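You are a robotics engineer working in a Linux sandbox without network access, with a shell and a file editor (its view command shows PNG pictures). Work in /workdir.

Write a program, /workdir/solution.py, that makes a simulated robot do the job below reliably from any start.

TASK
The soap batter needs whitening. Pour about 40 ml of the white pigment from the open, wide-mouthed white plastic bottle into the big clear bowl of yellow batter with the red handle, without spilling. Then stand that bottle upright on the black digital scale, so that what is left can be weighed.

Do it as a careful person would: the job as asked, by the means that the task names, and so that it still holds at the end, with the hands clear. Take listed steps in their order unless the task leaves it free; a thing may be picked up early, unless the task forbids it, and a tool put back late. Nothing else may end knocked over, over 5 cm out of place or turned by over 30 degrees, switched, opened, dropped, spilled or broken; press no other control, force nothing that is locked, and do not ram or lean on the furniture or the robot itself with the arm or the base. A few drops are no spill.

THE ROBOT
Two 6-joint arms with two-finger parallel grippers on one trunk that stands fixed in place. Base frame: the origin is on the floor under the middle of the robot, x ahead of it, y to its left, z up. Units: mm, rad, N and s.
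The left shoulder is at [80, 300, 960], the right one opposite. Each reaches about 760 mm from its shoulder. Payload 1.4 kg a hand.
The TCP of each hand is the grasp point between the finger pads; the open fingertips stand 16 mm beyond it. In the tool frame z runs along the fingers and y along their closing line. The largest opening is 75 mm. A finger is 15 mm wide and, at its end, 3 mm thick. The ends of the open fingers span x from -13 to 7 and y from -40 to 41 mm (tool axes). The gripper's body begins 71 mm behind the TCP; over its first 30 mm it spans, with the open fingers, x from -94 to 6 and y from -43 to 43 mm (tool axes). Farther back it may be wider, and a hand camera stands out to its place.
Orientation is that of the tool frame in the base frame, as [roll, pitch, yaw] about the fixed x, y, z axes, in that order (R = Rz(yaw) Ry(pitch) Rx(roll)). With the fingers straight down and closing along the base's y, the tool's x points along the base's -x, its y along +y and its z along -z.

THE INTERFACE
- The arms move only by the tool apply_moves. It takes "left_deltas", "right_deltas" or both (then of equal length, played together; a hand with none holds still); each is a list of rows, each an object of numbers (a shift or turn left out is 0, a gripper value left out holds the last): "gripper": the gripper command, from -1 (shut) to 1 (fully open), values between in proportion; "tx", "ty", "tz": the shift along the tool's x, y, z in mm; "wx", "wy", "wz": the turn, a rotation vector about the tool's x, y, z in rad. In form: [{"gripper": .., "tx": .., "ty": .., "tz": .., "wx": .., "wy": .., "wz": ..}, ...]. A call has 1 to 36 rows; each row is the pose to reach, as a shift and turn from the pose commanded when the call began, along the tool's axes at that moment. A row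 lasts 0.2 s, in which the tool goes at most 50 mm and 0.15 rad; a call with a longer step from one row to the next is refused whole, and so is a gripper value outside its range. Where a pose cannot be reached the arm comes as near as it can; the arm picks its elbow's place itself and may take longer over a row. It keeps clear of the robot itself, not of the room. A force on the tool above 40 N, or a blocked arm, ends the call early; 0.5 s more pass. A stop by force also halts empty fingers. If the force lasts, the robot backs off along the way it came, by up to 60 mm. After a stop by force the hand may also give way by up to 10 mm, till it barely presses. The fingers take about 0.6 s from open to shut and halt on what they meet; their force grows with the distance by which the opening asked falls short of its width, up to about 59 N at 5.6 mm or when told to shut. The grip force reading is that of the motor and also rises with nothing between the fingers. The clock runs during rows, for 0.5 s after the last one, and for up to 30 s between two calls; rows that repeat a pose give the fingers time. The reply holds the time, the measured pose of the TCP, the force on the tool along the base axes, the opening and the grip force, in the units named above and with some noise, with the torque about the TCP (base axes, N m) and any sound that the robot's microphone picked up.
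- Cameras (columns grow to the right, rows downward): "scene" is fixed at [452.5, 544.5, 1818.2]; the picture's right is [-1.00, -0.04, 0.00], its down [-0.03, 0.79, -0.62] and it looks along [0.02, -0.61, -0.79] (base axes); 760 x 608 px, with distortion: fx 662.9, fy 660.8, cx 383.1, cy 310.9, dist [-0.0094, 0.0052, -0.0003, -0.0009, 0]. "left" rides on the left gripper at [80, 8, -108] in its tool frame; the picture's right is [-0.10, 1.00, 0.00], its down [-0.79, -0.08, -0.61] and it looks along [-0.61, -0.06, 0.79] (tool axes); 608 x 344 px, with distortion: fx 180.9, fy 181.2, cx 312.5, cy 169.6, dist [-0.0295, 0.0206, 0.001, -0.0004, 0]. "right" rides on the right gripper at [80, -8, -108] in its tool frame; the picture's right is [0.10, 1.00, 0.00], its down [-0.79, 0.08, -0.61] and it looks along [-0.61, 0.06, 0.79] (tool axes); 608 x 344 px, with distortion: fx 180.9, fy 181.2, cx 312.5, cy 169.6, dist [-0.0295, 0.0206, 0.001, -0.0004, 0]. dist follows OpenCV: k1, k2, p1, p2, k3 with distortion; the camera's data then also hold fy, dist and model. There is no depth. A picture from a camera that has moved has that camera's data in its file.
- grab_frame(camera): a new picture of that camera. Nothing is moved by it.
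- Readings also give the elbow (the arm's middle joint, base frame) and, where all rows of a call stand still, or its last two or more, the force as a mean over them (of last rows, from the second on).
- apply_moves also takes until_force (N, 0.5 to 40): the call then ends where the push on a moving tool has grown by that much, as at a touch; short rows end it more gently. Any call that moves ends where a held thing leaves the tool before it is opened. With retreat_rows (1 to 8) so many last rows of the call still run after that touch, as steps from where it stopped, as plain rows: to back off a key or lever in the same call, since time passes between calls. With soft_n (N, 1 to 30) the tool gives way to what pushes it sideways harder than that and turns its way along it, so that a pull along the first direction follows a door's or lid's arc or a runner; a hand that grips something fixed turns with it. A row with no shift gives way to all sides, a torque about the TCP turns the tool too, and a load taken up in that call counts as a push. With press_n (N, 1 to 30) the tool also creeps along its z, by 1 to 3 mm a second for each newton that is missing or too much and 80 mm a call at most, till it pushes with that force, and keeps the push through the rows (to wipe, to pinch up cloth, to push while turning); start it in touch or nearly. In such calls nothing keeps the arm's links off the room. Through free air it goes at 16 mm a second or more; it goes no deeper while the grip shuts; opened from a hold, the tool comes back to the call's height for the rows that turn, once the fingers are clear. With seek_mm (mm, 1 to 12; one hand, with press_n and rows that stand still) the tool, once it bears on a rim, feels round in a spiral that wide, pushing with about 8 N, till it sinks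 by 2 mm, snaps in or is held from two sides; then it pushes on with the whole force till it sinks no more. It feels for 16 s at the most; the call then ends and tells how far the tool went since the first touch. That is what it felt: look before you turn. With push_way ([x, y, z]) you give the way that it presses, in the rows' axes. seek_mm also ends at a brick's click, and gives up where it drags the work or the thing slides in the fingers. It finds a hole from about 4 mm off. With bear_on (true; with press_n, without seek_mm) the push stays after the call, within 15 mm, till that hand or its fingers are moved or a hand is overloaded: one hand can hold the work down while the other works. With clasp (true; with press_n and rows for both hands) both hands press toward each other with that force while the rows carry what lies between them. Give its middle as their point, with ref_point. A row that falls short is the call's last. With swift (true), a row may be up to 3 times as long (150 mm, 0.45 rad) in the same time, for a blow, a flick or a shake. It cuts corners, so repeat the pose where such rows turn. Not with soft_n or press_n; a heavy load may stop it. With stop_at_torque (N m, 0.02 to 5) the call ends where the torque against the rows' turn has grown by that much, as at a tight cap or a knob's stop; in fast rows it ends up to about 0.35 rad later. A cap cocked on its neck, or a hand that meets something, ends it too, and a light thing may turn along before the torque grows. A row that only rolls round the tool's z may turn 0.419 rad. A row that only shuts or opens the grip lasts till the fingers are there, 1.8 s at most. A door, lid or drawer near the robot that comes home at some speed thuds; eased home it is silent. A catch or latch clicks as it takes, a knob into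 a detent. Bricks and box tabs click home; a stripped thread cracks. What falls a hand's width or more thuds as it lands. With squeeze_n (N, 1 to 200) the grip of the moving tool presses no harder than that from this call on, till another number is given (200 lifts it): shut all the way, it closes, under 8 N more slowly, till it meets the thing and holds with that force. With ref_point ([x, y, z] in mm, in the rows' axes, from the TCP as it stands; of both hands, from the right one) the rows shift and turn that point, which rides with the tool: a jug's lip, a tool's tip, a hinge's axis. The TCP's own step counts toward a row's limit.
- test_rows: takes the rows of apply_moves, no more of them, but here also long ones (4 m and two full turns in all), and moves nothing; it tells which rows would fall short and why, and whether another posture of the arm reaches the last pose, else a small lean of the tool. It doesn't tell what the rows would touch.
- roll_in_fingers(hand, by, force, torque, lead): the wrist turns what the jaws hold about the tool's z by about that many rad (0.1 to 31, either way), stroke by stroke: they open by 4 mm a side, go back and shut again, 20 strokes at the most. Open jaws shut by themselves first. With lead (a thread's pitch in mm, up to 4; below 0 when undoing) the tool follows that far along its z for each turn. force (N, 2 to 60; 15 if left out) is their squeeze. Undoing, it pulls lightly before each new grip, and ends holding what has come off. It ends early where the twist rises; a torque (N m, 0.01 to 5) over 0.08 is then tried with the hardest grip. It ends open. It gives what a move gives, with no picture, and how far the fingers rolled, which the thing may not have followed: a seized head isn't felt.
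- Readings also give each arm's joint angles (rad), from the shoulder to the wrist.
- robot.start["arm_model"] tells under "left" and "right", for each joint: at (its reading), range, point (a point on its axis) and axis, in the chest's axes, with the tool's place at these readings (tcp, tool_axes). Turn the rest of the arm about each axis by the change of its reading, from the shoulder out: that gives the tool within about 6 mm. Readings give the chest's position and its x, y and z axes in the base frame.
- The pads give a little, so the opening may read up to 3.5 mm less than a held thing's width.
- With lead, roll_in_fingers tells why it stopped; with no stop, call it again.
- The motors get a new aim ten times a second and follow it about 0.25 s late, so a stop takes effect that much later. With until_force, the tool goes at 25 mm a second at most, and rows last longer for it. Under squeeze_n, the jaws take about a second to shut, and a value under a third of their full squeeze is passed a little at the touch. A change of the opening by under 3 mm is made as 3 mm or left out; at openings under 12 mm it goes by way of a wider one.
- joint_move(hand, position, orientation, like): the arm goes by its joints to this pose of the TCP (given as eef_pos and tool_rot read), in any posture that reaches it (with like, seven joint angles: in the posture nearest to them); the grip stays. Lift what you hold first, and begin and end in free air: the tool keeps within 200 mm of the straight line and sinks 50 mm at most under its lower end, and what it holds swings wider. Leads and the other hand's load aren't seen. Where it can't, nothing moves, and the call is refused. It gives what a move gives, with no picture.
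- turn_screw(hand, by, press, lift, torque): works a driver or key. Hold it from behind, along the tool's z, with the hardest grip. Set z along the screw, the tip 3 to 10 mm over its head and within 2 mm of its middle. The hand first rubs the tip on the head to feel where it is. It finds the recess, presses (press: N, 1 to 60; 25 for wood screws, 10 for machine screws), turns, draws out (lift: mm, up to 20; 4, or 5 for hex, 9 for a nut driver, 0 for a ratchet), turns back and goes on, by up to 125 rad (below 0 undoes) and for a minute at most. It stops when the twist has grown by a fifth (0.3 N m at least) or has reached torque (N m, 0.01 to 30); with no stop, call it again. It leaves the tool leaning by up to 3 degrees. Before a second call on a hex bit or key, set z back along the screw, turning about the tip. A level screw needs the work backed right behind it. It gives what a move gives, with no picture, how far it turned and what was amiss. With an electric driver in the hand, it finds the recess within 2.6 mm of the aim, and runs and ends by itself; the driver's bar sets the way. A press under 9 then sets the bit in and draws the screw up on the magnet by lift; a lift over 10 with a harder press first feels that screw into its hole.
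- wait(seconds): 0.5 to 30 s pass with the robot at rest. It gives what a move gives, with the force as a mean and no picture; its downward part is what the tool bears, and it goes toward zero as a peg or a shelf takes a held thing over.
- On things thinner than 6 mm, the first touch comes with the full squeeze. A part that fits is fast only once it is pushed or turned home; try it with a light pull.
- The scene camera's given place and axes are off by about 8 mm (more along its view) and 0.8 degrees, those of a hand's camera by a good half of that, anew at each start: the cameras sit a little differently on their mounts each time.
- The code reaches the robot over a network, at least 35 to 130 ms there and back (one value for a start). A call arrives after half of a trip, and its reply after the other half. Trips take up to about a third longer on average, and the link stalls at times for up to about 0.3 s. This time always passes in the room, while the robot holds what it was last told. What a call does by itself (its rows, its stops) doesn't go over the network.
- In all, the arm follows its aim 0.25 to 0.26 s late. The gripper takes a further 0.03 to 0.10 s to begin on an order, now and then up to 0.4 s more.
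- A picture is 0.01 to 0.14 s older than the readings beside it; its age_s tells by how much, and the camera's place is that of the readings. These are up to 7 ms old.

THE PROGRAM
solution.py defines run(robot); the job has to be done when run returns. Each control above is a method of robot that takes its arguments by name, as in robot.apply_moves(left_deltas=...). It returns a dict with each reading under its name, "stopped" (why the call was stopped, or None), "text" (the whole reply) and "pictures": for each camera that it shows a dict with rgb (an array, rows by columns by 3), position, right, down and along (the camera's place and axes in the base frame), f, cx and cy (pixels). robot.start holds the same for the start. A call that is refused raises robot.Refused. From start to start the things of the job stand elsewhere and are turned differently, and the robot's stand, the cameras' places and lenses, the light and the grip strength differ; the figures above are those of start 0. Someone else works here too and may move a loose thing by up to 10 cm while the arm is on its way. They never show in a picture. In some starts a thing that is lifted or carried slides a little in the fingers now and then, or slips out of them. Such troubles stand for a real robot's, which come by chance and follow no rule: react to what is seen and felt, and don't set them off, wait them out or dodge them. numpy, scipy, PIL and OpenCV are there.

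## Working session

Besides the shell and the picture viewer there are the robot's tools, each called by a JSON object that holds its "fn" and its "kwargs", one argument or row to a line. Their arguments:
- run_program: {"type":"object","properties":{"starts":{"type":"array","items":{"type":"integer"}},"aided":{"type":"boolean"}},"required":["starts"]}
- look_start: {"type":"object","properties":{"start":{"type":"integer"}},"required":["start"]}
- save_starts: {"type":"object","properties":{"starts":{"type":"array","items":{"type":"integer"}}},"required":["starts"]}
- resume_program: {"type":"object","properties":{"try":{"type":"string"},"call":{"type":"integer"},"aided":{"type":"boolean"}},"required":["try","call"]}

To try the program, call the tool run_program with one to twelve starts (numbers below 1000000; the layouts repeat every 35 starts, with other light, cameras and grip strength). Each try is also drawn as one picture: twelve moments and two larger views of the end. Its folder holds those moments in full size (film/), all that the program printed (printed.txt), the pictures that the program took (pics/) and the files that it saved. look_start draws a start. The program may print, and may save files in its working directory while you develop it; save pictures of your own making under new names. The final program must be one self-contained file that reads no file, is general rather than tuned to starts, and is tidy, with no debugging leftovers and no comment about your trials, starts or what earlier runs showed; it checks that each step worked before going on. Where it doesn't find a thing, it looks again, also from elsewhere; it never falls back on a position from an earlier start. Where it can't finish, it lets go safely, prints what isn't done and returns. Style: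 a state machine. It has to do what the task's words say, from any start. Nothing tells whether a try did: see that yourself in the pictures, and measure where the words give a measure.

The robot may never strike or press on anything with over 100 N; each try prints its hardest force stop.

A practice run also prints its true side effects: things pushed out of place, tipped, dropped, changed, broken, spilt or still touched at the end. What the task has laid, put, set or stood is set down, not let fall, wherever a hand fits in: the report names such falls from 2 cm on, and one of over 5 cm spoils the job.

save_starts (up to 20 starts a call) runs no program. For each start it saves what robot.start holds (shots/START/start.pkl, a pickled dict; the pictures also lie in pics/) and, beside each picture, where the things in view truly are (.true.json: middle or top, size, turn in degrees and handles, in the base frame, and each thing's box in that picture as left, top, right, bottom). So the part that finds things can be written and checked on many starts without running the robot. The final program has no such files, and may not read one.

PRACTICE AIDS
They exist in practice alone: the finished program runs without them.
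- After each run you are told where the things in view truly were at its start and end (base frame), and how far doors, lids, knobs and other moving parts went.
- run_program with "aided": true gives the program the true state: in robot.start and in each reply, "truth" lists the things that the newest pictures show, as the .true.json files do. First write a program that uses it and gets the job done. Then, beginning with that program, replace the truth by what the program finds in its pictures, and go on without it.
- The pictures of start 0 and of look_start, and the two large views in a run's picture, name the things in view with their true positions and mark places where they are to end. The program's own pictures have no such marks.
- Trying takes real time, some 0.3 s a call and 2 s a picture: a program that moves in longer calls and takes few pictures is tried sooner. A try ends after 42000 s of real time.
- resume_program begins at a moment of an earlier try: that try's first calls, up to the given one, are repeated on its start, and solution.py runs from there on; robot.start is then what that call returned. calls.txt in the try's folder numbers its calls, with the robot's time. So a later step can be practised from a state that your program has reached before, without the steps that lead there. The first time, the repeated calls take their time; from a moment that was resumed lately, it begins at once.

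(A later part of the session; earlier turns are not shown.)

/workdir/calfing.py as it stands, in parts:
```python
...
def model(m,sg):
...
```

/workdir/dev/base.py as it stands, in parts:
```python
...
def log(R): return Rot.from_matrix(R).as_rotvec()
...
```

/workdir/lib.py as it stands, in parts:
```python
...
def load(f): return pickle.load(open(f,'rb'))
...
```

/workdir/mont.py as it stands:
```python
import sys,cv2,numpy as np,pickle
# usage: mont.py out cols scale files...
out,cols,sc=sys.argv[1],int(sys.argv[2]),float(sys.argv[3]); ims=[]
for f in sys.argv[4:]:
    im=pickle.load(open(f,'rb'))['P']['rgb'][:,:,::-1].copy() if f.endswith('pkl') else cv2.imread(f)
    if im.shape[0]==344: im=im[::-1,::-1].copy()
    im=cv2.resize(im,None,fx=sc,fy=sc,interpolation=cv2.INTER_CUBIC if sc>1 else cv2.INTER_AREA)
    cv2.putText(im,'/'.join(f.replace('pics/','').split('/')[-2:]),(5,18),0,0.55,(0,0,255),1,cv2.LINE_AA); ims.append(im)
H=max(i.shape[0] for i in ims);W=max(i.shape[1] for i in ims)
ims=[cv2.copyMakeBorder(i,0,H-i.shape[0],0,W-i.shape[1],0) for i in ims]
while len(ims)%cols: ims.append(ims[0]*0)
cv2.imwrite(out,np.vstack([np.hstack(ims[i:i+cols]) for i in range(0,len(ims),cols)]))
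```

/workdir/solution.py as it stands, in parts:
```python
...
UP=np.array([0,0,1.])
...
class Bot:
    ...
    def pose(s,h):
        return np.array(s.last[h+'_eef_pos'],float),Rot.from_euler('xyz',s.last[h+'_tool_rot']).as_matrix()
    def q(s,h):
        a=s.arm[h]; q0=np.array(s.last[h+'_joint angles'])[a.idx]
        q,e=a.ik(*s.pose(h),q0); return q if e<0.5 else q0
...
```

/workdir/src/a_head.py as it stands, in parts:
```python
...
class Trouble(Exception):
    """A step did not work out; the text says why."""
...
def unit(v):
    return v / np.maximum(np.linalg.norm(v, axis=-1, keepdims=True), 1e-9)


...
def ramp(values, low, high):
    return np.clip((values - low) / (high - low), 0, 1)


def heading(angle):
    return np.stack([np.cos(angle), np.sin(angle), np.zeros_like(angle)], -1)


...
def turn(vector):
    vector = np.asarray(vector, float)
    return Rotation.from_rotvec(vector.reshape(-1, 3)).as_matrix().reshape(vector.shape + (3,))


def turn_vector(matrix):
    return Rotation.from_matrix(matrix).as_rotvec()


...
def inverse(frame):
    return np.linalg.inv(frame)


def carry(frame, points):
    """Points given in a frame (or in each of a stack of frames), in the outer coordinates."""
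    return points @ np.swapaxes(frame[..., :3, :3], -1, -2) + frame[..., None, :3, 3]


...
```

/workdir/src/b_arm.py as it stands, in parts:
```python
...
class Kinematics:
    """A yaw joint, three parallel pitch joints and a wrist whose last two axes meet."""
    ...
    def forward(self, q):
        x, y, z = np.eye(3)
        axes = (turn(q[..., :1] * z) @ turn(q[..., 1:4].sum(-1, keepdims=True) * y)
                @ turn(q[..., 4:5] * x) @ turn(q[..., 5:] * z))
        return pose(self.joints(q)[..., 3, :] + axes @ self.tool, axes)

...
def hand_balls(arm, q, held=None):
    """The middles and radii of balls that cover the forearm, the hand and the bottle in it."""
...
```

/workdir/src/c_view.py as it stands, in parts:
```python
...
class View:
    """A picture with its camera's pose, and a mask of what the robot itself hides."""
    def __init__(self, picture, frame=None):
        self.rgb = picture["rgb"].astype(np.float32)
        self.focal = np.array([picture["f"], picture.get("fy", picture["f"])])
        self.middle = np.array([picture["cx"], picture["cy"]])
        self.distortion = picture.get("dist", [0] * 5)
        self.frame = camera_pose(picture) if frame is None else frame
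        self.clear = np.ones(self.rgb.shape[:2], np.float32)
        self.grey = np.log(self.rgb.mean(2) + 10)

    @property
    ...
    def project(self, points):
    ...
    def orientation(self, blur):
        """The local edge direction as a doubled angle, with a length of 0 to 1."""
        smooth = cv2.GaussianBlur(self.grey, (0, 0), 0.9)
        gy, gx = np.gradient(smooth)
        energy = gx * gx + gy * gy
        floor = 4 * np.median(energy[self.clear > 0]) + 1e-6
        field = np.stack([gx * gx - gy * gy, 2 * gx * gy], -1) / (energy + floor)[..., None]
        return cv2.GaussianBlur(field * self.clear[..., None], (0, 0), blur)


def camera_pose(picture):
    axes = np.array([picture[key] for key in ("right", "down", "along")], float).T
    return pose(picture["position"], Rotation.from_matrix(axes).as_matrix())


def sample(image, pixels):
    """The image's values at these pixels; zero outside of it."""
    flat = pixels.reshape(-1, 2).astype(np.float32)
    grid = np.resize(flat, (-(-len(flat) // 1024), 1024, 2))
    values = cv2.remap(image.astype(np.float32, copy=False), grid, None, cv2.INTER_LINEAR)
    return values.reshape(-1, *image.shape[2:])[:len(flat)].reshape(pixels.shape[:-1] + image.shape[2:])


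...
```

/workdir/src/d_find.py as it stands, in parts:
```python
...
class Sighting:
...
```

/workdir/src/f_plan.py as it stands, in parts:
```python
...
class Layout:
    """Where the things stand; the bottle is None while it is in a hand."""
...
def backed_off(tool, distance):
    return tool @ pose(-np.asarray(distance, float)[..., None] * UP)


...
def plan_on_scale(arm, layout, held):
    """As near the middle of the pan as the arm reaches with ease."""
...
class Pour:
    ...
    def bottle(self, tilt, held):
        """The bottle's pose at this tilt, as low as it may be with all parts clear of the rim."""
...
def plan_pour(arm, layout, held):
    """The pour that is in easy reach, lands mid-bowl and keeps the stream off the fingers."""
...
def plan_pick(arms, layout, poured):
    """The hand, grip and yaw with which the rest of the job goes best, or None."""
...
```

```bash
cd /workdir; cat > src/g_hand.py <<'E'
# --------------------------------------------------------------------------- moving

STIFFNESS = np.array([80, 80, 80, 10, 10, 10.0])
BOTTLE_WEIGHT = 3.1
MOST_ROWS = 36


class Rig:
    """The robot and its latest readings."""

    def __init__(self, robot):
        self.robot = robot
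        self.readings = dict(robot.start)

    def call(self, control, **arguments):
        reply = getattr(self.robot, control)(**arguments)
        self.readings.update(reply)
        return reply

    def picture(self, camera):
        return self.call("grab_frame", camera=camera)["pictures"][camera]


class Hand:
    """One arm. It is steered by joint angles, with the sag under its load allowed for."""

    def __init__(self, rig, name):
        self.rig, self.name = rig, name
        self.arm = Kinematics(rig.readings["arm_model"][name], np.array(rig.readings["chest position"]))
        self.goal = self.aim = self.joints()
        self.trim = np.zeros(6)
        self.skew = np.eye(3)
        self.mount = None
        self.held = None
        self.load = 0.0

    @property
    def opening(self):
        return self.rig.readings[self.name + "_opening"]

    def reading(self):
        axes = Rotation.from_euler("xyz", self.rig.readings[self.name + "_tool_rot"]).as_matrix()
        return pose(self.rig.readings[self.name + "_eef_pos"], axes)

    def joints(self):
        return self.arm.solve(self.reading(), margin=0)[0]

    def straightened(self, frame):
        """A pose as the motors read it, turned to how the hand truly lies."""
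        return pose(frame[..., :3, 3], self.skew @ frame[..., :3, :3])

    def tool(self):
        return self.straightened(self.reading())

    def wanted(self):
        return self.straightened(self.arm.forward(self.goal))

    def solve(self, target):
        return self.arm.solve(pose(target[..., :3, 3], self.skew.T @ target[..., :3, :3]), margin=0.08)[0]

    def sag(self, q):
        if self.held is None:
            return 0
        weight = carry(self.held, np.array([[0, 0, 45.0]]))
        nudged = carry(self.arm.forward(q[:, None] + 1e-4 * np.eye(6)), weight)[..., 0, 2]
        levers = (nudged - carry(self.arm.forward(q), weight)[..., 2]) / 1e-4
        return levers / 1000 * self.load / STIFFNESS

    def play(self, goals, **gripper):
        """Run one call's rows. Any stop leaves the arm commanded to where it is."""
        aims = goals + self.sag(goals) + self.trim
        steps = inverse(self.arm.forward(self.aim)) @ self.arm.forward(aims)
        values = np.c_[steps[:, :3, 3], turn_vector(steps[:, :3, :3])].tolist()
        rows = [dict(zip(("tx", "ty", "tz", "wx", "wy", "wz"), row), **gripper) for row in values]
        reply = self.rig.call("apply_moves", **{self.name + "_deltas": rows})
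        self.goal, self.aim = goals[-1], aims[-1]
        if reply["stopped"]:
            self.aim = self.joints()
            self.goal = self.aim - (self.sag(self.aim[None]) + self.trim[None])[0]
            raise Trouble(f"the {self.name} hand was stopped: {reply['stopped']}")

    def follow(self, path, speed=150.0, spin=0.5):
        """Ease along a path of joint angles at no more than speed (mm/s) and spin (rad/s)."""
        path = np.vstack([self.goal, path])
        frames = self.arm.forward(path)
        steps = inverse(frames[:-1]) @ frames[1:]
        times = np.max([np.linalg.norm(steps[:, :3, 3], axis=1) / speed,
                        np.linalg.norm(turn_vector(steps[:, :3, :3]), axis=1) / spin,
                        np.abs(np.diff(path, axis=0)).max(1) / (2 * spin)], 0)
        clock = np.r_[0, np.cumsum(times + 1e-9)]
        calls = int(clock[-1] / 0.2 // (MOST_ROWS - 6)) + 1
        share = clock[-1] / calls
        count = int(share / 0.2) + 1
        ease = np.hanning(min(count, 5) + 2)[1:-1]
        for call in range(calls):
            moments = share * (call + np.arange(1, count + 1) / count)
            rows = np.stack([np.interp(moments, clock, column) for column in path.T], 1)
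            moves = np.diff(np.vstack([self.goal, rows]), axis=0)
            eased = np.stack([np.convolve(column, ease / ease.sum()) for column in moves.T], 1)
            self.play(self.goal + np.cumsum(eased, 0))

    def line(self, start, end, count=12):
        shares = np.linspace(0, 1, count + 1)[1:, None]
        turns = turn(shares * turn_vector(end[:3, :3] @ start[:3, :3].T))
        return self.solve(pose(start[:3, 3] + shares * (end - start)[:3, 3], turns @ start[:3, :3]))

    def slide(self, target, speed=100.0, spin=0.3):
        self.follow(self.line(self.wanted(), target), speed, spin)

    def raised(self, frame):
        """The pose lifted until the hand and its load are above everything on the table."""
        middles, radii = hand_balls(self.arm, self.solve(frame), self.held)
        floor = CRUISE if self.held is not None else TABLE + BOTTLE_HEIGHT + 30
        offset = frame[2, 3] - self.arm.forward(self.solve(frame))[2, 3]
        return frame + pose(max(0, floor - (middles[:, 2] - radii).min() - offset) * UP) - np.eye(4)

    def travel(self, target, speed=170.0):
        """Up, across and down to the target."""
        here, above = self.wanted(), self.raised(target)
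        up = self.line(here, self.raised(here))
        across = np.linspace(up[-1], self.solve(above), 16)[1:]
        self.follow(np.vstack([up, across, self.line(above, target)]), speed)

    def settle(self, tolerance=4.0):
        """Make up for what the soft joints leave the hand short of its goal."""
        for _ in range(2):
            gap = inverse(self.reading()) @ self.arm.forward(self.goal)
            if max(np.linalg.norm(gap[:3, 3]), 200 * np.linalg.norm(turn_vector(gap[:3, :3]))) < tolerance:
                return
            self.trim = np.clip(self.trim + 0.8 * (self.goal - self.joints()), -0.08, 0.08)
            self.play(np.tile(self.goal, (2, 1)))

    def grip(self, command):
        self.play(np.tile(self.goal, (5, 1)), gripper=command)


E
cat > src/z_dev.py <<'E'
# ---- dev hooks
import pickle
np.set_printoptions(precision=1,suppress=True,linewidth=200)
TRUTH={}; COUNT=[0]
def note(rig):
    for t in rig.readings.get('truth') or []: TRUTH[t['name']]=t
def keep(rig,camera,tag,hand=None,**more):
    P=rig.picture(camera); note(rig); COUNT[0]+=1
    d=dict(P=P,last={k:v for k,v in rig.readings.items() if k!='pictures'},truth=dict(TRUTH),camera=camera,**more)
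    if hand: d.update(skew=hand.skew,held=hand.held,mount=hand.mount)
    pickle.dump(d,open(f'{COUNT[0]:02d}_{tag}.pkl','wb')); return P
def true_layout():
    w=TRUTH['batter bowl']; y=w['yaw']*DEG; s=TRUTH['digital scale']; b=TRUTH['titanium dioxide bottle']
    return Layout(Sighting(np.array([*w['centre'][:2],1030.])+13*heading(y),y,1),Sighting(np.array([*s['centre'][:2],918.]),(s['yaw']+90)*DEG,1),Sighting(np.array(b['centre'])-75*UP,0,1))
def show(h,tag):
    g=h.arm.forward(h.goal); r=h.reading()
    print(tag,f"t={h.rig.readings['time_s']:.1f}",r[:3,3],'dp',r[:3,3]-g[:3,3],'dR',turn_vector(r[:3,:3]@g[:3,:3].T)/DEG,'dq',1000*(h.aim-h.joints()),'op',h.opening)
E
cat > dev/x1.py <<'E'
def run(robot):
    rig=Rig(robot); note(rig); L=true_layout(); hands={n:Hand(rig,n) for n in HANDS}
    n,held,yaw=plan_pick({n:h.arm for n,h in hands.items()},L,False); h=hands[n]
    G=pose(L.bottle.place,turn(yaw*UP))@inverse(held)
    h.travel(backed_off(G,150)@pose(axes=turn([0,0.2,0]))); keep(rig,n,'far',h)
    for d in (110,75,45):
        h.slide(backed_off(G,d)); keep(rig,n,f'd{d}',h)
    show(h,'near')
    h.slide(backed_off(G,110))
    S=plan_on_scale(h.arm,L,held); h.travel(pose(S.place+60*UP,turn(S.yaw*UP))@inverse(held)@pose([0,0,-60],turn([0,0.3,0]))); keep(rig,n,'scale',h)
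    P=plan_pour(h.arm,L,held)
    h.travel(pose(40*UP)@P.bottle(45*DEG,held)@inverse(held)); keep(rig,n,'p45',h)
    h.slide(pose(40*UP)@P.bottle(75*DEG,held)@inverse(held)); keep(rig,n,'p75',h); keep(rig,'scene','s75',h)
E
cat > mk.sh <<'E'
#!/bin/bash
# mk.sh            -> final program;  mk.sh dev/x.py -> with dev hooks
cd /workdir; if [ -z "$1" ]; then cat src/[a-y]*.py > solution.py; else cat src/[a-y]*.py src/z_dev.py "$@" > solution.py; fi; python3 -m py_compile solution.py
E
chmod +x mk.sh; ./mk.sh dev/x1.py
```

```text
(no output)
```

{"fn": "run_program", "kwargs": {
  "starts": [1,2,3,4,6,9,10,15],
  "aided": true
}}

```text
start 1: the program ran to its end; ended at 24 s after 16 calls; force stops 0; side effects: none; picture: runs/010_start1/film.png
truly, at the start (base frame, mm): titanium dioxide bottle middle [550.0, -10.0, 975.0], turned -90.0 degrees; batter bowl middle [535.0, -229.0, 965.0], turned 158.0 degrees; digital scale pan top [568.0, 130.0, 918.0], turned -90.0 degrees; digital scale tare button middle [464.0, 75.0, 919.0], slid to -0.0 (shut 0.0, open 2.0); digital scale middle [550.0, 130.0, 909.0], turned -90.0 degrees; nozzle cap middle [550.0, -500.0, 926.0], turned -90.0 degrees
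truly, at the end (base frame, mm): titanium dioxide bottle middle [550.0, -10.0, 975.0], turned -90.0 degrees; batter bowl middle [535.0, -229.0, 965.0], turned 158.0 degrees; digital scale pan top [568.0, 130.0, 918.0], turned -90.0 degrees; digital scale tare button middle [464.0, 75.0, 919.0], slid to -0.0 (shut 0.0, open 2.0); nozzle cap middle [550.0, -500.0, 926.0], turned -90.0 degrees; digital scale middle [550.0, 130.0, 909.0], turned -90.0 degrees
truly, parts that move: digital scale tare button slides from 0 (shut) to 2 (open) mm: -0 at the start, -0 to -0 on the way, -0 at the end
near t=10.8 [ 507.1  -14.8 1003.9] dp [-4.3 -1.  -1.1] dR [-0.3  0.2 -0.2] dq [ -6.1  10.3 -14.9  -2.7  -8.7  -3.6] op 75.0

start 2: the program ran to its end; ended at 24 s after 16 calls; force stops 0; side effects: none; picture: runs/010_start2/film.png
truly, at the start (base frame, mm): titanium dioxide bottle middle [470.0, 35.0, 975.0], turned 59.0 degrees; batter bowl middle [581.0, -203.0, 965.0], turned -70.0 degrees; digital scale pan top [568.0, 180.0, 918.0], turned -90.0 degrees; digital scale tare button middle [464.0, 125.0, 919.0], slid to -0.0 (shut 0.0, open 2.0); digital scale middle [550.0, 180.0, 909.0], turned -90.0 degrees; nozzle cap middle [550.0, -450.0, 926.0], turned -90.0 degrees
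truly, at the end (base frame, mm): titanium dioxide bottle middle [470.0, 35.0, 975.0], turned 59.0 degrees; batter bowl middle [581.0, -203.0, 965.0], turned -70.0 degrees; digital scale pan top [568.0, 180.0, 918.0], turned -90.0 degrees; digital scale tare button middle [464.0, 125.0, 919.0], slid to -0.0 (shut 0.0, open 2.0); nozzle cap middle [550.0, -450.0, 926.0], turned -90.0 degrees; digital scale middle [550.0, 180.0, 909.0], turned -90.0 degrees
truly, parts that move: digital scale tare button slides from 0 (shut) to 2 (open) mm: -0 at the start, -0 to -0 on the way, -0 at the end
near t=10.7 [ 435.6    7.2 1008.2] dp [-3.2 -2.3 -3.2] dR [-0.5  0.6 -0.5] dq [ -3.9   7.8  -9.8 -11.8 -11.1  -4. ] op 74.9

start 3: the program ran to its end; ended at 27 s after 16 calls; force stops 0; side effects: none; picture: runs/010_start3/film.png
truly, at the start (base frame, mm): titanium dioxide bottle middle [689.0, -103.0, 975.0], turned 86.0 degrees; batter bowl middle [715.0, -299.0, 965.0], turned 92.0 degrees; digital scale pan top [618.0, 80.0, 918.0], turned -90.0 degrees; digital scale tare button middle [514.0, 25.0, 919.0], slid to -0.0 (shut 0.0, open 2.0); digital scale middle [600.0, 80.0, 909.0], turned -90.0 degrees; nozzle cap middle [600.0, -550.0, 926.0], turned -90.0 degrees
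truly, at the end (base frame, mm): titanium dioxide bottle middle [689.0, -103.0, 975.0], turned 86.0 degrees; batter bowl middle [715.0, -299.0, 965.0], turned 92.0 degrees; digital scale pan top [618.0, 80.0, 918.0], turned -90.0 degrees; large measuring jug middle [951.0, -109.0, 967.0], turned -66.0 degrees; digital scale tare button middle [514.0, 25.0, 919.0], slid to -0.0 (shut 0.0, open 2.0); digital scale middle [600.0, 80.0, 909.0], turned -90.0 degrees; nozzle cap middle [600.0, -550.0, 926.0], turned -90.0 degrees
truly, parts that move: digital scale tare button slides from 0 (shut) to 2 (open) mm: -0 at the start, -0 to -0 on the way, -0 at the end
near t=11.2 [ 648.9  -84.3 1014.3] dp [-3.4 -0.5  3.7] dR [ 0.  -0.  -0.2] dq [ -2.9  15.3 -12.   -7.5  -5.3  -5.5] op 75.2

start 4: the program ran to its end; ended at 23 s after 16 calls; force stops 0; side effects: none; picture: runs/010_start4/film.png
truly, at the start (base frame, mm): titanium dioxide bottle middle [550.0, -60.0, 975.0], turned -90.0 degrees; batter bowl middle [602.0, -313.0, 965.0], turned 108.0 degrees; digital scale pan top [568.0, 80.0, 918.0], turned -90.0 degrees; digital scale tare button middle [464.0, 25.0, 919.0], slid to -0.0 (shut 0.0, open 2.0); nozzle cap middle [550.0, -550.0, 926.0], turned -90.0 degrees; digital scale middle [550.0, 80.0, 909.0], turned -90.0 degrees
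truly, at the end (base frame, mm): titanium dioxide bottle middle [550.0, -60.0, 975.0], turned -90.0 degrees; batter bowl middle [602.0, -313.0, 965.0], turned 108.0 degrees; digital scale pan top [568.0, 80.0, 918.0], turned -90.0 degrees; nozzle cap middle [550.0, -550.0, 926.0], turned -90.0 degrees; digital scale tare button middle [464.0, 25.0, 919.0], slid to -0.0 (shut 0.0, open 2.0); digital scale middle [550.0, 80.0, 909.0], turned -90.0 degrees
truly, parts that move: digital scale tare button slides from 0 (shut) to 2 (open) mm: -0 at the start, -0 to -0 on the way, -0 at the end
near t=10.1 [ 510.4  -79.  1004.6] dp [-4.8 -1.9 -0.4] dR [-0.2  0.5  0.3] dq [  0.8  15.8 -13.4 -10.8   5.1   1.7] op 75.1

start 6: the program ran to its end; ended at 22 s after 16 calls; force stops 0; side effects: none; picture: runs/010_start6/film.png
truly, at the start (base frame, mm): titanium dioxide bottle middle [600.0, 140.0, 975.0], turned -90.0 degrees; batter bowl middle [627.0, -112.0, 965.0], turned 166.0 degrees; digital scale pan top [618.0, 280.0, 918.0], turned -90.0 degrees; digital scale middle [600.0, 280.0, 909.0], turned -90.0 degrees; nozzle cap middle [600.0, -350.0, 926.0], turned -90.0 degrees
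truly, at the end (base frame, mm): titanium dioxide bottle middle [600.0, 140.0, 975.0], turned -90.0 degrees; batter bowl middle [627.0, -112.0, 965.0], turned 166.0 degrees; digital scale pan top [618.0, 280.0, 918.0], turned -90.0 degrees; nozzle cap middle [600.0, -350.0, 926.0], turned -90.0 degrees; digital scale tare button middle [514.0, 225.0, 919.0], slid to -0.0 (shut 0.0, open 2.0)
truly, parts that move: digital scale tare button slides from 0 (shut) to 2 (open) mm: -0 at the start, -0 to -0 on the way, -0 at the end
near t=9.9 [ 554.2  141.4 1009.5] dp [-4.3  0.3 -1.1] dR [0.1 0.4 0.2] dq [  5.3  11.6 -12.3  -7.9   8.9   3.8] op 75.1

start 9: the program ran to its end; ended at 24 s after 16 calls; force stops 0; side effects: none; picture: runs/010_start9/film.png
truly, at the start (base frame, mm): titanium dioxide bottle middle [600.0, 40.0, 975.0], turned -90.0 degrees; batter bowl middle [710.0, -183.0, 965.0], turned 95.0 degrees; digital scale pan top [618.0, 180.0, 918.0], turned -90.0 degrees; digital scale tare button middle [514.0, 125.0, 919.0], slid to -0.0 (shut 0.0, open 2.0); digital scale middle [600.0, 180.0, 909.0], turned -90.0 degrees; nozzle cap middle [600.0, -450.0, 926.0], turned -90.0 degrees
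truly, at the end (base frame, mm): titanium dioxide bottle middle [600.0, 40.0, 975.0], turned -90.0 degrees; batter bowl middle [710.0, -183.0, 965.0], turned 95.0 degrees; digital scale pan top [618.0, 180.0, 918.0], turned -90.0 degrees; digital scale tare button middle [514.0, 125.0, 919.0], slid to -0.0 (shut 0.0, open 2.0); digital scale middle [600.0, 180.0, 909.0], turned -90.0 degrees; large measuring jug middle [951.0, -9.0, 967.0], turned -66.0 degrees; nozzle cap middle [600.0, -450.0, 926.0], turned -90.0 degrees
truly, parts that move: digital scale tare button slides from 0 (shut) to 2 (open) mm: -0 at the start, -0 to -0 on the way, -0 at the end
near t=10.5 [ 563.9   16.5 1014.5] dp [-1.  -1.4  3.9] dR [ 0.3 -0.6 -0.1] dq [  0.7  11.7 -11.4  10.7  -1.4   0.3] op 75.0

start 10: the program ran to its end; ended at 24 s after 16 calls; force stops 0; side effects: none; picture: runs/010_start10/film.png
truly, at the start (base frame, mm): titanium dioxide bottle middle [550.0, -10.0, 975.0], turned -90.0 degrees; batter bowl middle [529.0, -200.0, 965.0], turned -176.0 degrees; digital scale pan top [568.0, 130.0, 918.0], turned -90.0 degrees; digital scale tare button middle [464.0, 75.0, 919.0], slid to -0.0 (shut 0.0, open 2.0); digital scale middle [550.0, 130.0, 909.0], turned -90.0 degrees; nozzle cap middle [550.0, -500.0, 926.0], turned -90.0 degrees
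truly, at the end (base frame, mm): titanium dioxide bottle middle [550.0, -10.0, 975.0], turned -90.0 degrees; batter bowl middle [529.0, -200.0, 965.0], turned -176.0 degrees; digital scale pan top [568.0, 130.0, 918.0], turned -90.0 degrees; digital scale tare button middle [464.0, 75.0, 919.0], slid to -0.0 (shut 0.0, open 2.0); digital scale middle [550.0, 130.0, 909.0], turned -90.0 degrees; nozzle cap middle [550.0, -500.0, 926.0], turned -90.0 degrees
truly, parts that move: digital scale tare button slides from 0 (shut) to 2 (open) mm: -0 at the start, -0 to -0 on the way, -0 at the end
near t=11.4 [ 507.4   -1.1 1013.9] dp [-3.6 -1.1  2.5] dR [ 0.   0.2 -0.3] dq [ -4.2   9.2   1.5 -24.7  -5.5 -14.2] op 74.9

start 15: the program ran to its end; ended at 23 s after 16 calls; force stops 0; side effects: none; picture: runs/010_start15/film.png
truly, at the start (base frame, mm): titanium dioxide bottle middle [600.0, -10.0, 975.0], turned -90.0 degrees; batter bowl middle [637.0, -247.0, 965.0], turned 5.0 degrees; digital scale pan top [618.0, 130.0, 918.0], turned -90.0 degrees; digital scale tare button middle [514.0, 75.0, 919.0], slid to -0.0 (shut 0.0, open 2.0); digital scale middle [600.0, 130.0, 909.0], turned -90.0 degrees; nozzle cap middle [600.0, -500.0, 926.0], turned -90.0 degrees
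truly, at the end (base frame, mm): titanium dioxide bottle middle [600.0, -10.0, 975.0], turned -90.0 degrees; batter bowl middle [637.0, -247.0, 965.0], turned 5.0 degrees; digital scale pan top [618.0, 130.0, 918.0], turned -90.0 degrees; digital scale tare button middle [514.0, 75.0, 919.0], slid to -0.0 (shut 0.0, open 2.0); digital scale middle [600.0, 130.0, 909.0], turned -90.0 degrees; nozzle cap middle [600.0, -500.0, 926.0], turned -90.0 degrees; large measuring jug middle [951.0, -59.0, 967.0], turned -66.0 degrees
truly, parts that move: digital scale tare button slides from 0 (shut) to 2 (open) mm: -0 at the start, -0 to -0 on the way, -0 at the end
near t=10.5 [ 562.2  -31.9 1009.9] dp [-2.3 -2.8 -1.5] dR [-0.3  0.4 -0.2] dq [  1.9   8.7 -10.9  -6.6  -1.9  -0.1] op 75.0
```

```bash
cd /workdir; python3 mont.py pics/a.png 4 0.8 $(for s in 1 2 3 6 9 10; do ls runs/010_start$s/{01_far,02_d110,04_d45,07_p75}.pkl; done)
```

```text
(no output)
```

View /workdir/pics/a.png

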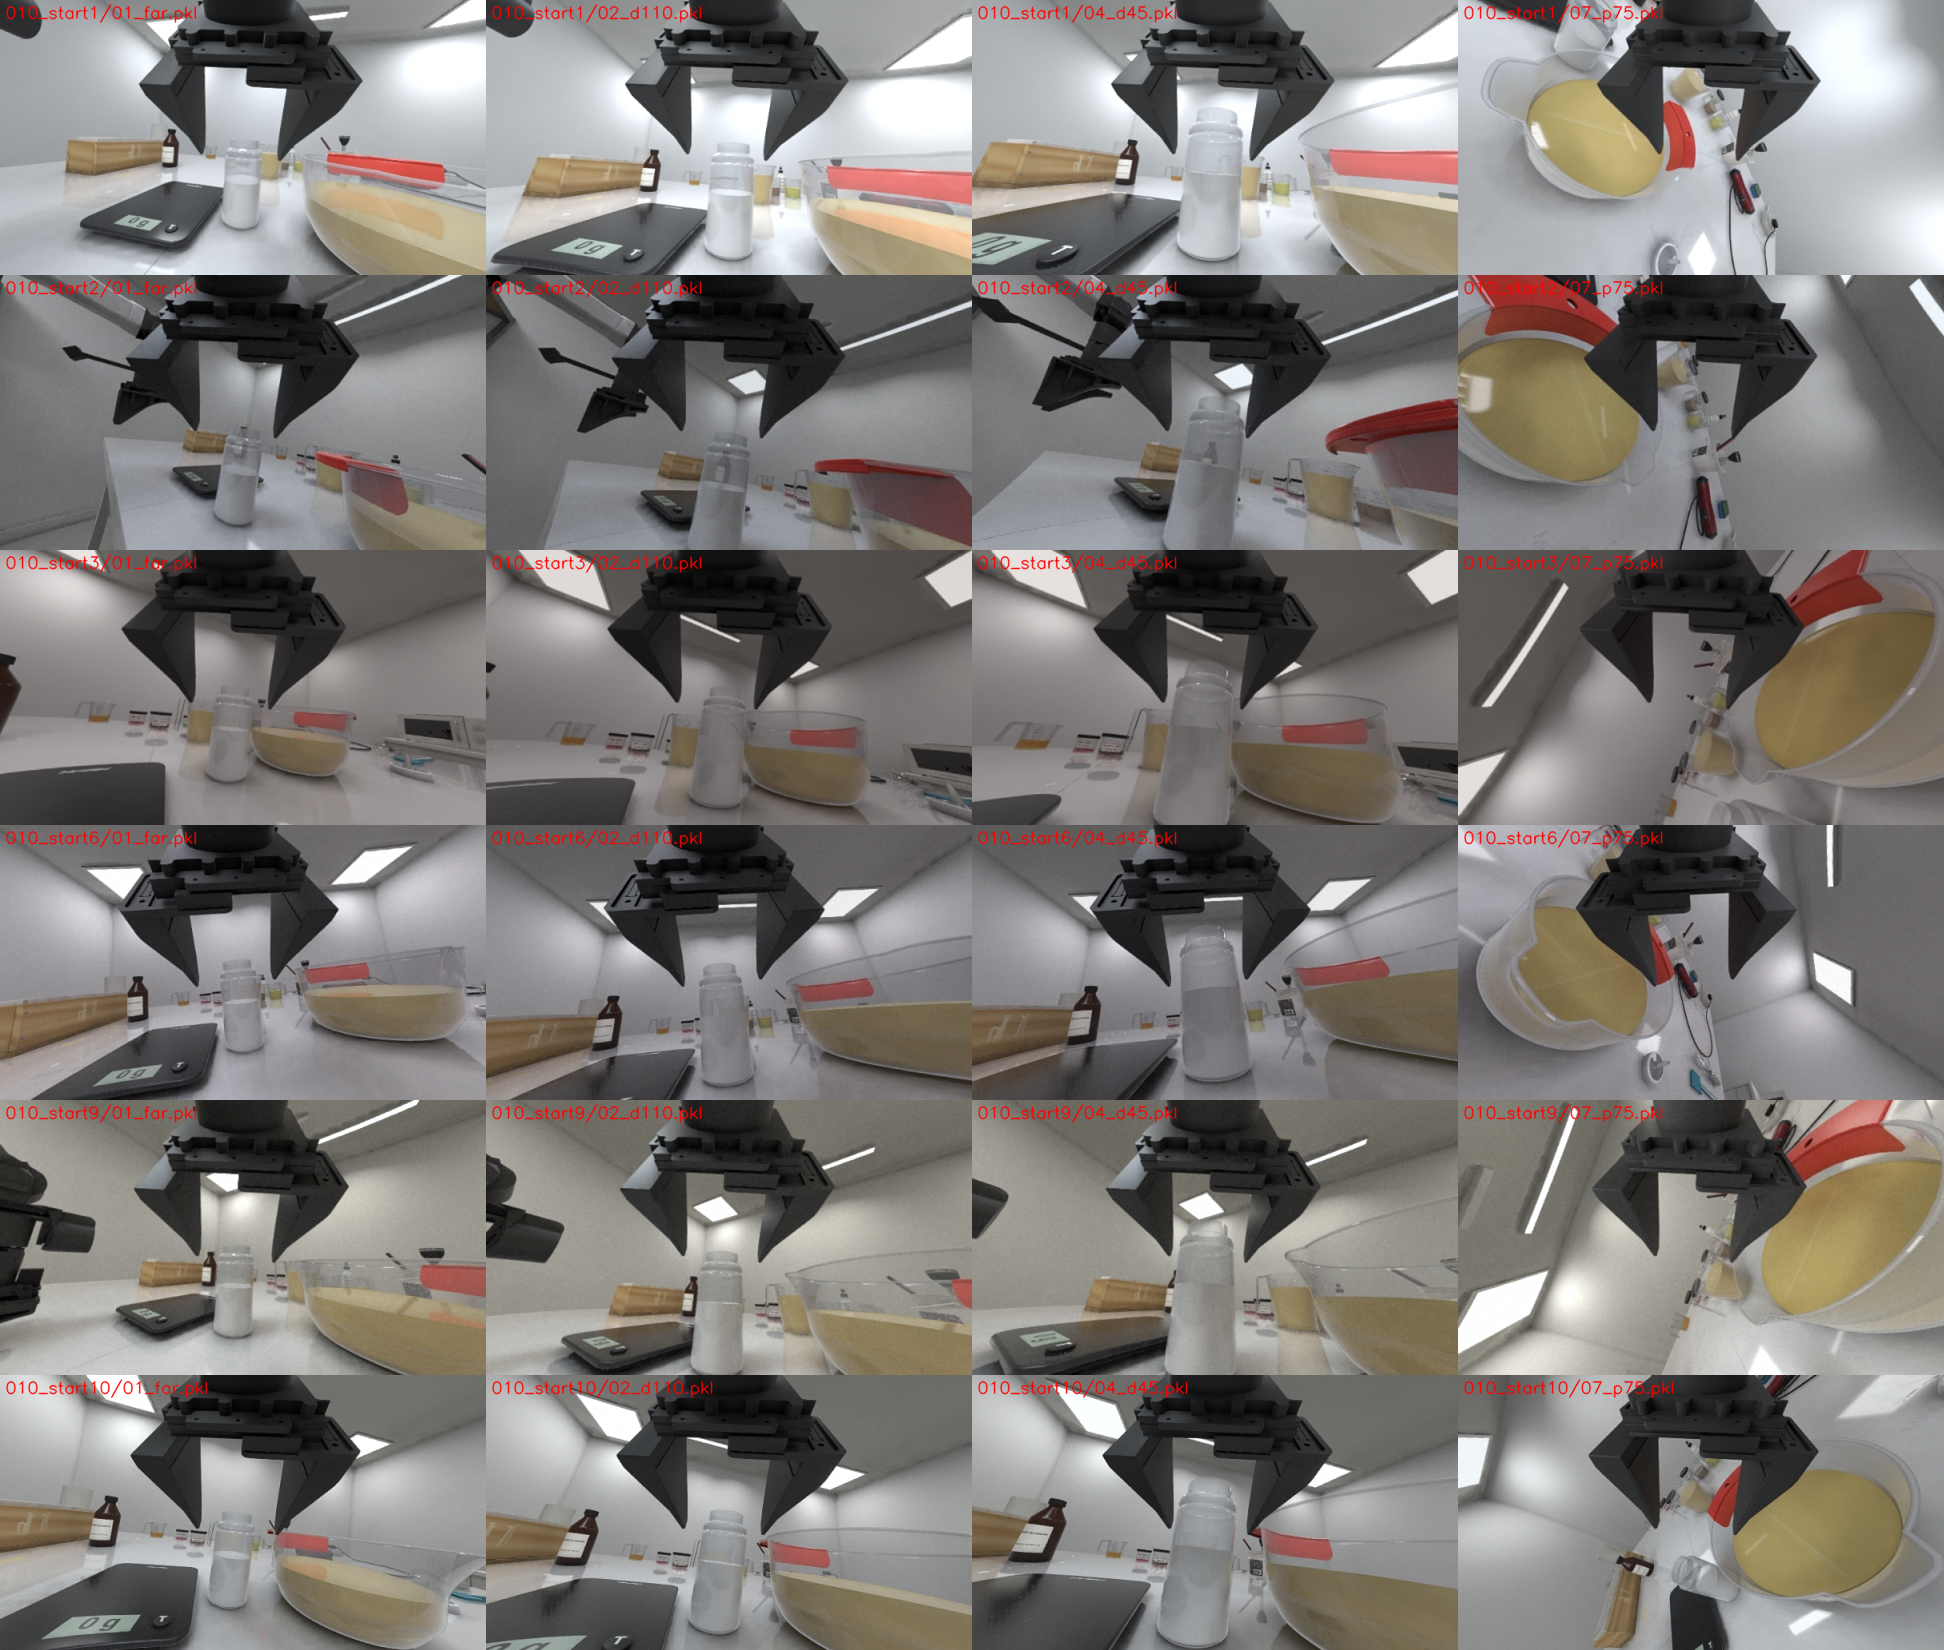

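```bash
cd /workdir; cat >> src/c_view.py <<'E'
def edge_targets(view, points, tangents, reach, sign=0):
    """The strongest edge within reach pixels across each model point: its place, normal and weight.

    With a sign, only edges that brighten (+1) or darken (-1) along the normal count.
    """
    pixels = view.project(points)
    along = unit(view.project(points + tangents) - pixels)
    normal = np.c_[-along[:, 1], along[:, 0]]
    shifts = np.arange(-reach - 0.6, reach + 0.61, 0.1)
    spots = pixels + shifts[:, None, None] * normal + np.arange(-2, 3)[:, None, None, None] * along
    profile = map_coordinates(view.smooth, [spots[..., 1], spots[..., 0]], order=3, mode="nearest",
                              prefilter=False).mean(0)
    slope, shifts = profile[12:] - profile[:-12], shifts[6:-6]
    slope = np.where(sign == 0, np.abs(slope), slope * sign)
    peak = (slope * (1 - 0.5 * (shifts[:, None] / reach) ** 2)).argmax(0)
    peak = np.where(np.abs(np.arange(len(shifts))[:, None] - peak) <= 4, slope, -np.inf).argmax(0)
    targets = pixels + shifts[peak, None] * normal
    inside = (peak > 0) & (peak < len(shifts) - 1)
    return targets, normal, ramp(slope.max(0), 0.5, 4) * inside * (sample(view.clear, targets) > 0.99)


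def snap_to_edges(view, model, start, spread, reaches, sign=0, prior=None):
    """The parameters with which model(parameters) = (points, tangents) lies on the picture's edges."""
    found, prior = np.array(start, float), np.zeros(len(start)) if prior is None else prior
    for reach in reaches:
        targets, normal, weight = edge_targets(view, *model(found), reach, sign)

        def misfit(parameters):
            across = ((view.project(model(parameters)[0]) - targets) * normal).sum(1) / (0.12 * reach)
            return np.r_[weight * np.sign(across) * np.sqrt(np.log1p(across ** 2)), (parameters - prior) / spread / 2]

        found = least_squares(misfit, found, x_scale=spread, max_nfev=12).x
    return found


E
python3 - <<'E'
s=open('/workdir/src/c_view.py').read()
s=s.replace('''        self.grey = np.log(self.rgb.mean(2) + 10)
''','''        self.smooth = cv2.GaussianBlur(self.rgb.mean(2), (0, 0), 0.5)
''')
s=s.replace('''        smooth = cv2.GaussianBlur(self.grey, (0, 0), 0.9)
        gy, gx = np.gradient(smooth)
''','''        gy, gx = np.gradient(cv2.GaussianBlur(np.log(self.smooth + 10), (0, 0), 0.75))
''')
open('/workdir/src/c_view.py','w').write(s)
E
cat > src/e_bottle.py <<'E'
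# --------------------------------------------------------------------------- fingers and bottle

def shifted(parameters):
    """A pose from a shift and a turn vector, side by side."""
    return pose(parameters[..., :3], turn(parameters[..., 3:]))


def finger_edges(name):
    """Points on the open fingers' outline in the tool frame, their tangents and the way out."""
    side = 1 if name == "left" else -1
    edges = [([6.8, side * 8, -64.4], [6.8, side * 20, -64.4], UP, 6)]
    for s in (1, -1):
        outer = [[6, s * 40.4, 13], [6, s * 44.9, -12], [6, s * 57.3, -42]]
        inner = [[-10.9, s * 37.5, 10], [-23.1, s * 37.5, -6], [-31.7, s * 37.5, -20]]
        edges += [(*outer[:2], [0, s, 0], 8), (*outer[1:], [0, s, 0], 8), (*inner[:2], [0, -s, 0], 6),
                  (*inner[1:], [0, -s, 0], 5), ([6, s * 38.3, 14.5], [6, s * 39.3, 14.5], UP, 2)]
    rows = [(np.add(a, np.subtract(b, a) * (k + 0.5) / count), unit(np.subtract(b, a)), out)
            for a, b, out, count in edges for k in range(count)]
    return np.moveaxis(np.array(rows, float), 1, 0)


def camera_mount(picture, tool, name):
    """The hand camera's true pose in the tool frame, from where its picture shows the open fingers."""
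    view = View(picture, inverse(tool) @ camera_pose(picture))
    points, tangents, outward = finger_edges(name)
    pixels = view.project(points)
    along = view.project(points + tangents) - pixels
    normal = unit(np.c_[-along[:, 1], along[:, 0]])
    sign = np.sign(((view.project(points + outward) - pixels) * normal).sum(1))
    shifts = np.array(list(itertools.product(np.arange(-15, 15.1, 1.5), repeat=3)))
    tried, grey, out = view.project(points + shifts[:, None]), np.log(view.smooth + 10), 2 * sign[:, None] * normal
    contrast = np.clip(sample(grey, tried + out) - sample(grey, tried - out), -0.6, 0.6).mean(1)
    about = pose(view.eye)

    def moved(parameters):
        return about @ shifted(parameters) @ inverse(about)

    found = snap_to_edges(view, lambda p: (carry(moved(p), points), tangents),
                          np.r_[shifts[contrast.argmax()], 0, 0, 0], np.repeat([5, 0.01], 3), (4, 3, 2), sign)
    return inverse(moved(found)) @ view.frame, contrast.max()


E
cat > t_fing.py <<'E'
exec(open('lib.py').read())
def rd(d,h): return pose(d['last'][h+'_eef_pos'],Rotation.from_euler('xyz',d['last'][h+'_tool_rot']).as_matrix())
if __name__=='__main__':
  for r in sorted(glob.glob('runs/010_*')):
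    O=[];t0=time.time()
    for f in sorted(glob.glob(r+'/0[1-7]*.pkl')):
        d=load(f);h=d['camera'];m,c=camera_mount(d['P'],rd(d,h),h); g=inverse(rd(d,h))@camera_pose(d['P'])
        O.append(np.r_[m[:3,3]-g[:3,3],turn_vector(m[:3,:3]@g[:3,:3].T)/DEG,c, carry(g@inverse(m),np.array([[0,0,0.],[60,0,100]]))[:,1]])
    print(r,np.median(O,0),np.ptp(O,axis=0),'%.2f'%((time.time()-t0)/7))
E
python3 t_fing.py
```

```text
runs/010_start1 [-1.66  2.74 -2.13 -0.47  0.54 -0.37  0.6  -4.16 -4.6 ] [0.46 1.53 0.55 0.33 0.26 0.6  0.02 0.44 0.36] 0.12
runs/010_start10 [-1.62  0.78  0.49 -0.13  0.25  0.35  0.6  -0.59 -1.11] [2.   1.54 4.26 1.05 1.06 0.38 0.06 0.62 2.47] 0.11
runs/010_start15 [-1.82 -1.28 -1.27 -0.47  0.51  0.19  0.6   0.71 -0.27] [1.35 0.58 0.57 0.1  0.09 0.11 0.01 0.3  0.26] 0.11
runs/010_start2 [-5.09 -1.1  -0.08 -0.36  0.26 -0.44  0.59 -0.11 -0.29] [2.38 1.74 5.37 1.32 1.47 0.4  0.04 0.61 2.98] 0.10
runs/010_start3 [-1.11 -5.25  0.66  0.25  0.07  0.05  0.58  5.52  5.91] [1.16 3.53 4.76 1.37 1.01 0.85 0.03 0.56 2.14] 0.09
runs/010_start4 [-5.06  0.32  0.13  0.12  0.21  0.2   0.59 -0.    0.16] [1.72 6.31 4.75 0.68 0.12 2.3  0.02 2.05 3.26] 0.12
runs/010_start6 [-1.41  1.43 -2.3  -0.04  0.31  0.46  0.6  -0.89 -1.43] [1.16 1.37 1.32 0.17 0.11 0.16 0.05 0.93 0.83] 0.12
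runs/010_start9 [-1.84 -1.55 -5.18 -0.35  0.35 -0.24  0.58  0.43  0.11] [0.38 0.67 0.98 0.3  0.23 0.22 0.03 0.36 0.84] 0.08
```

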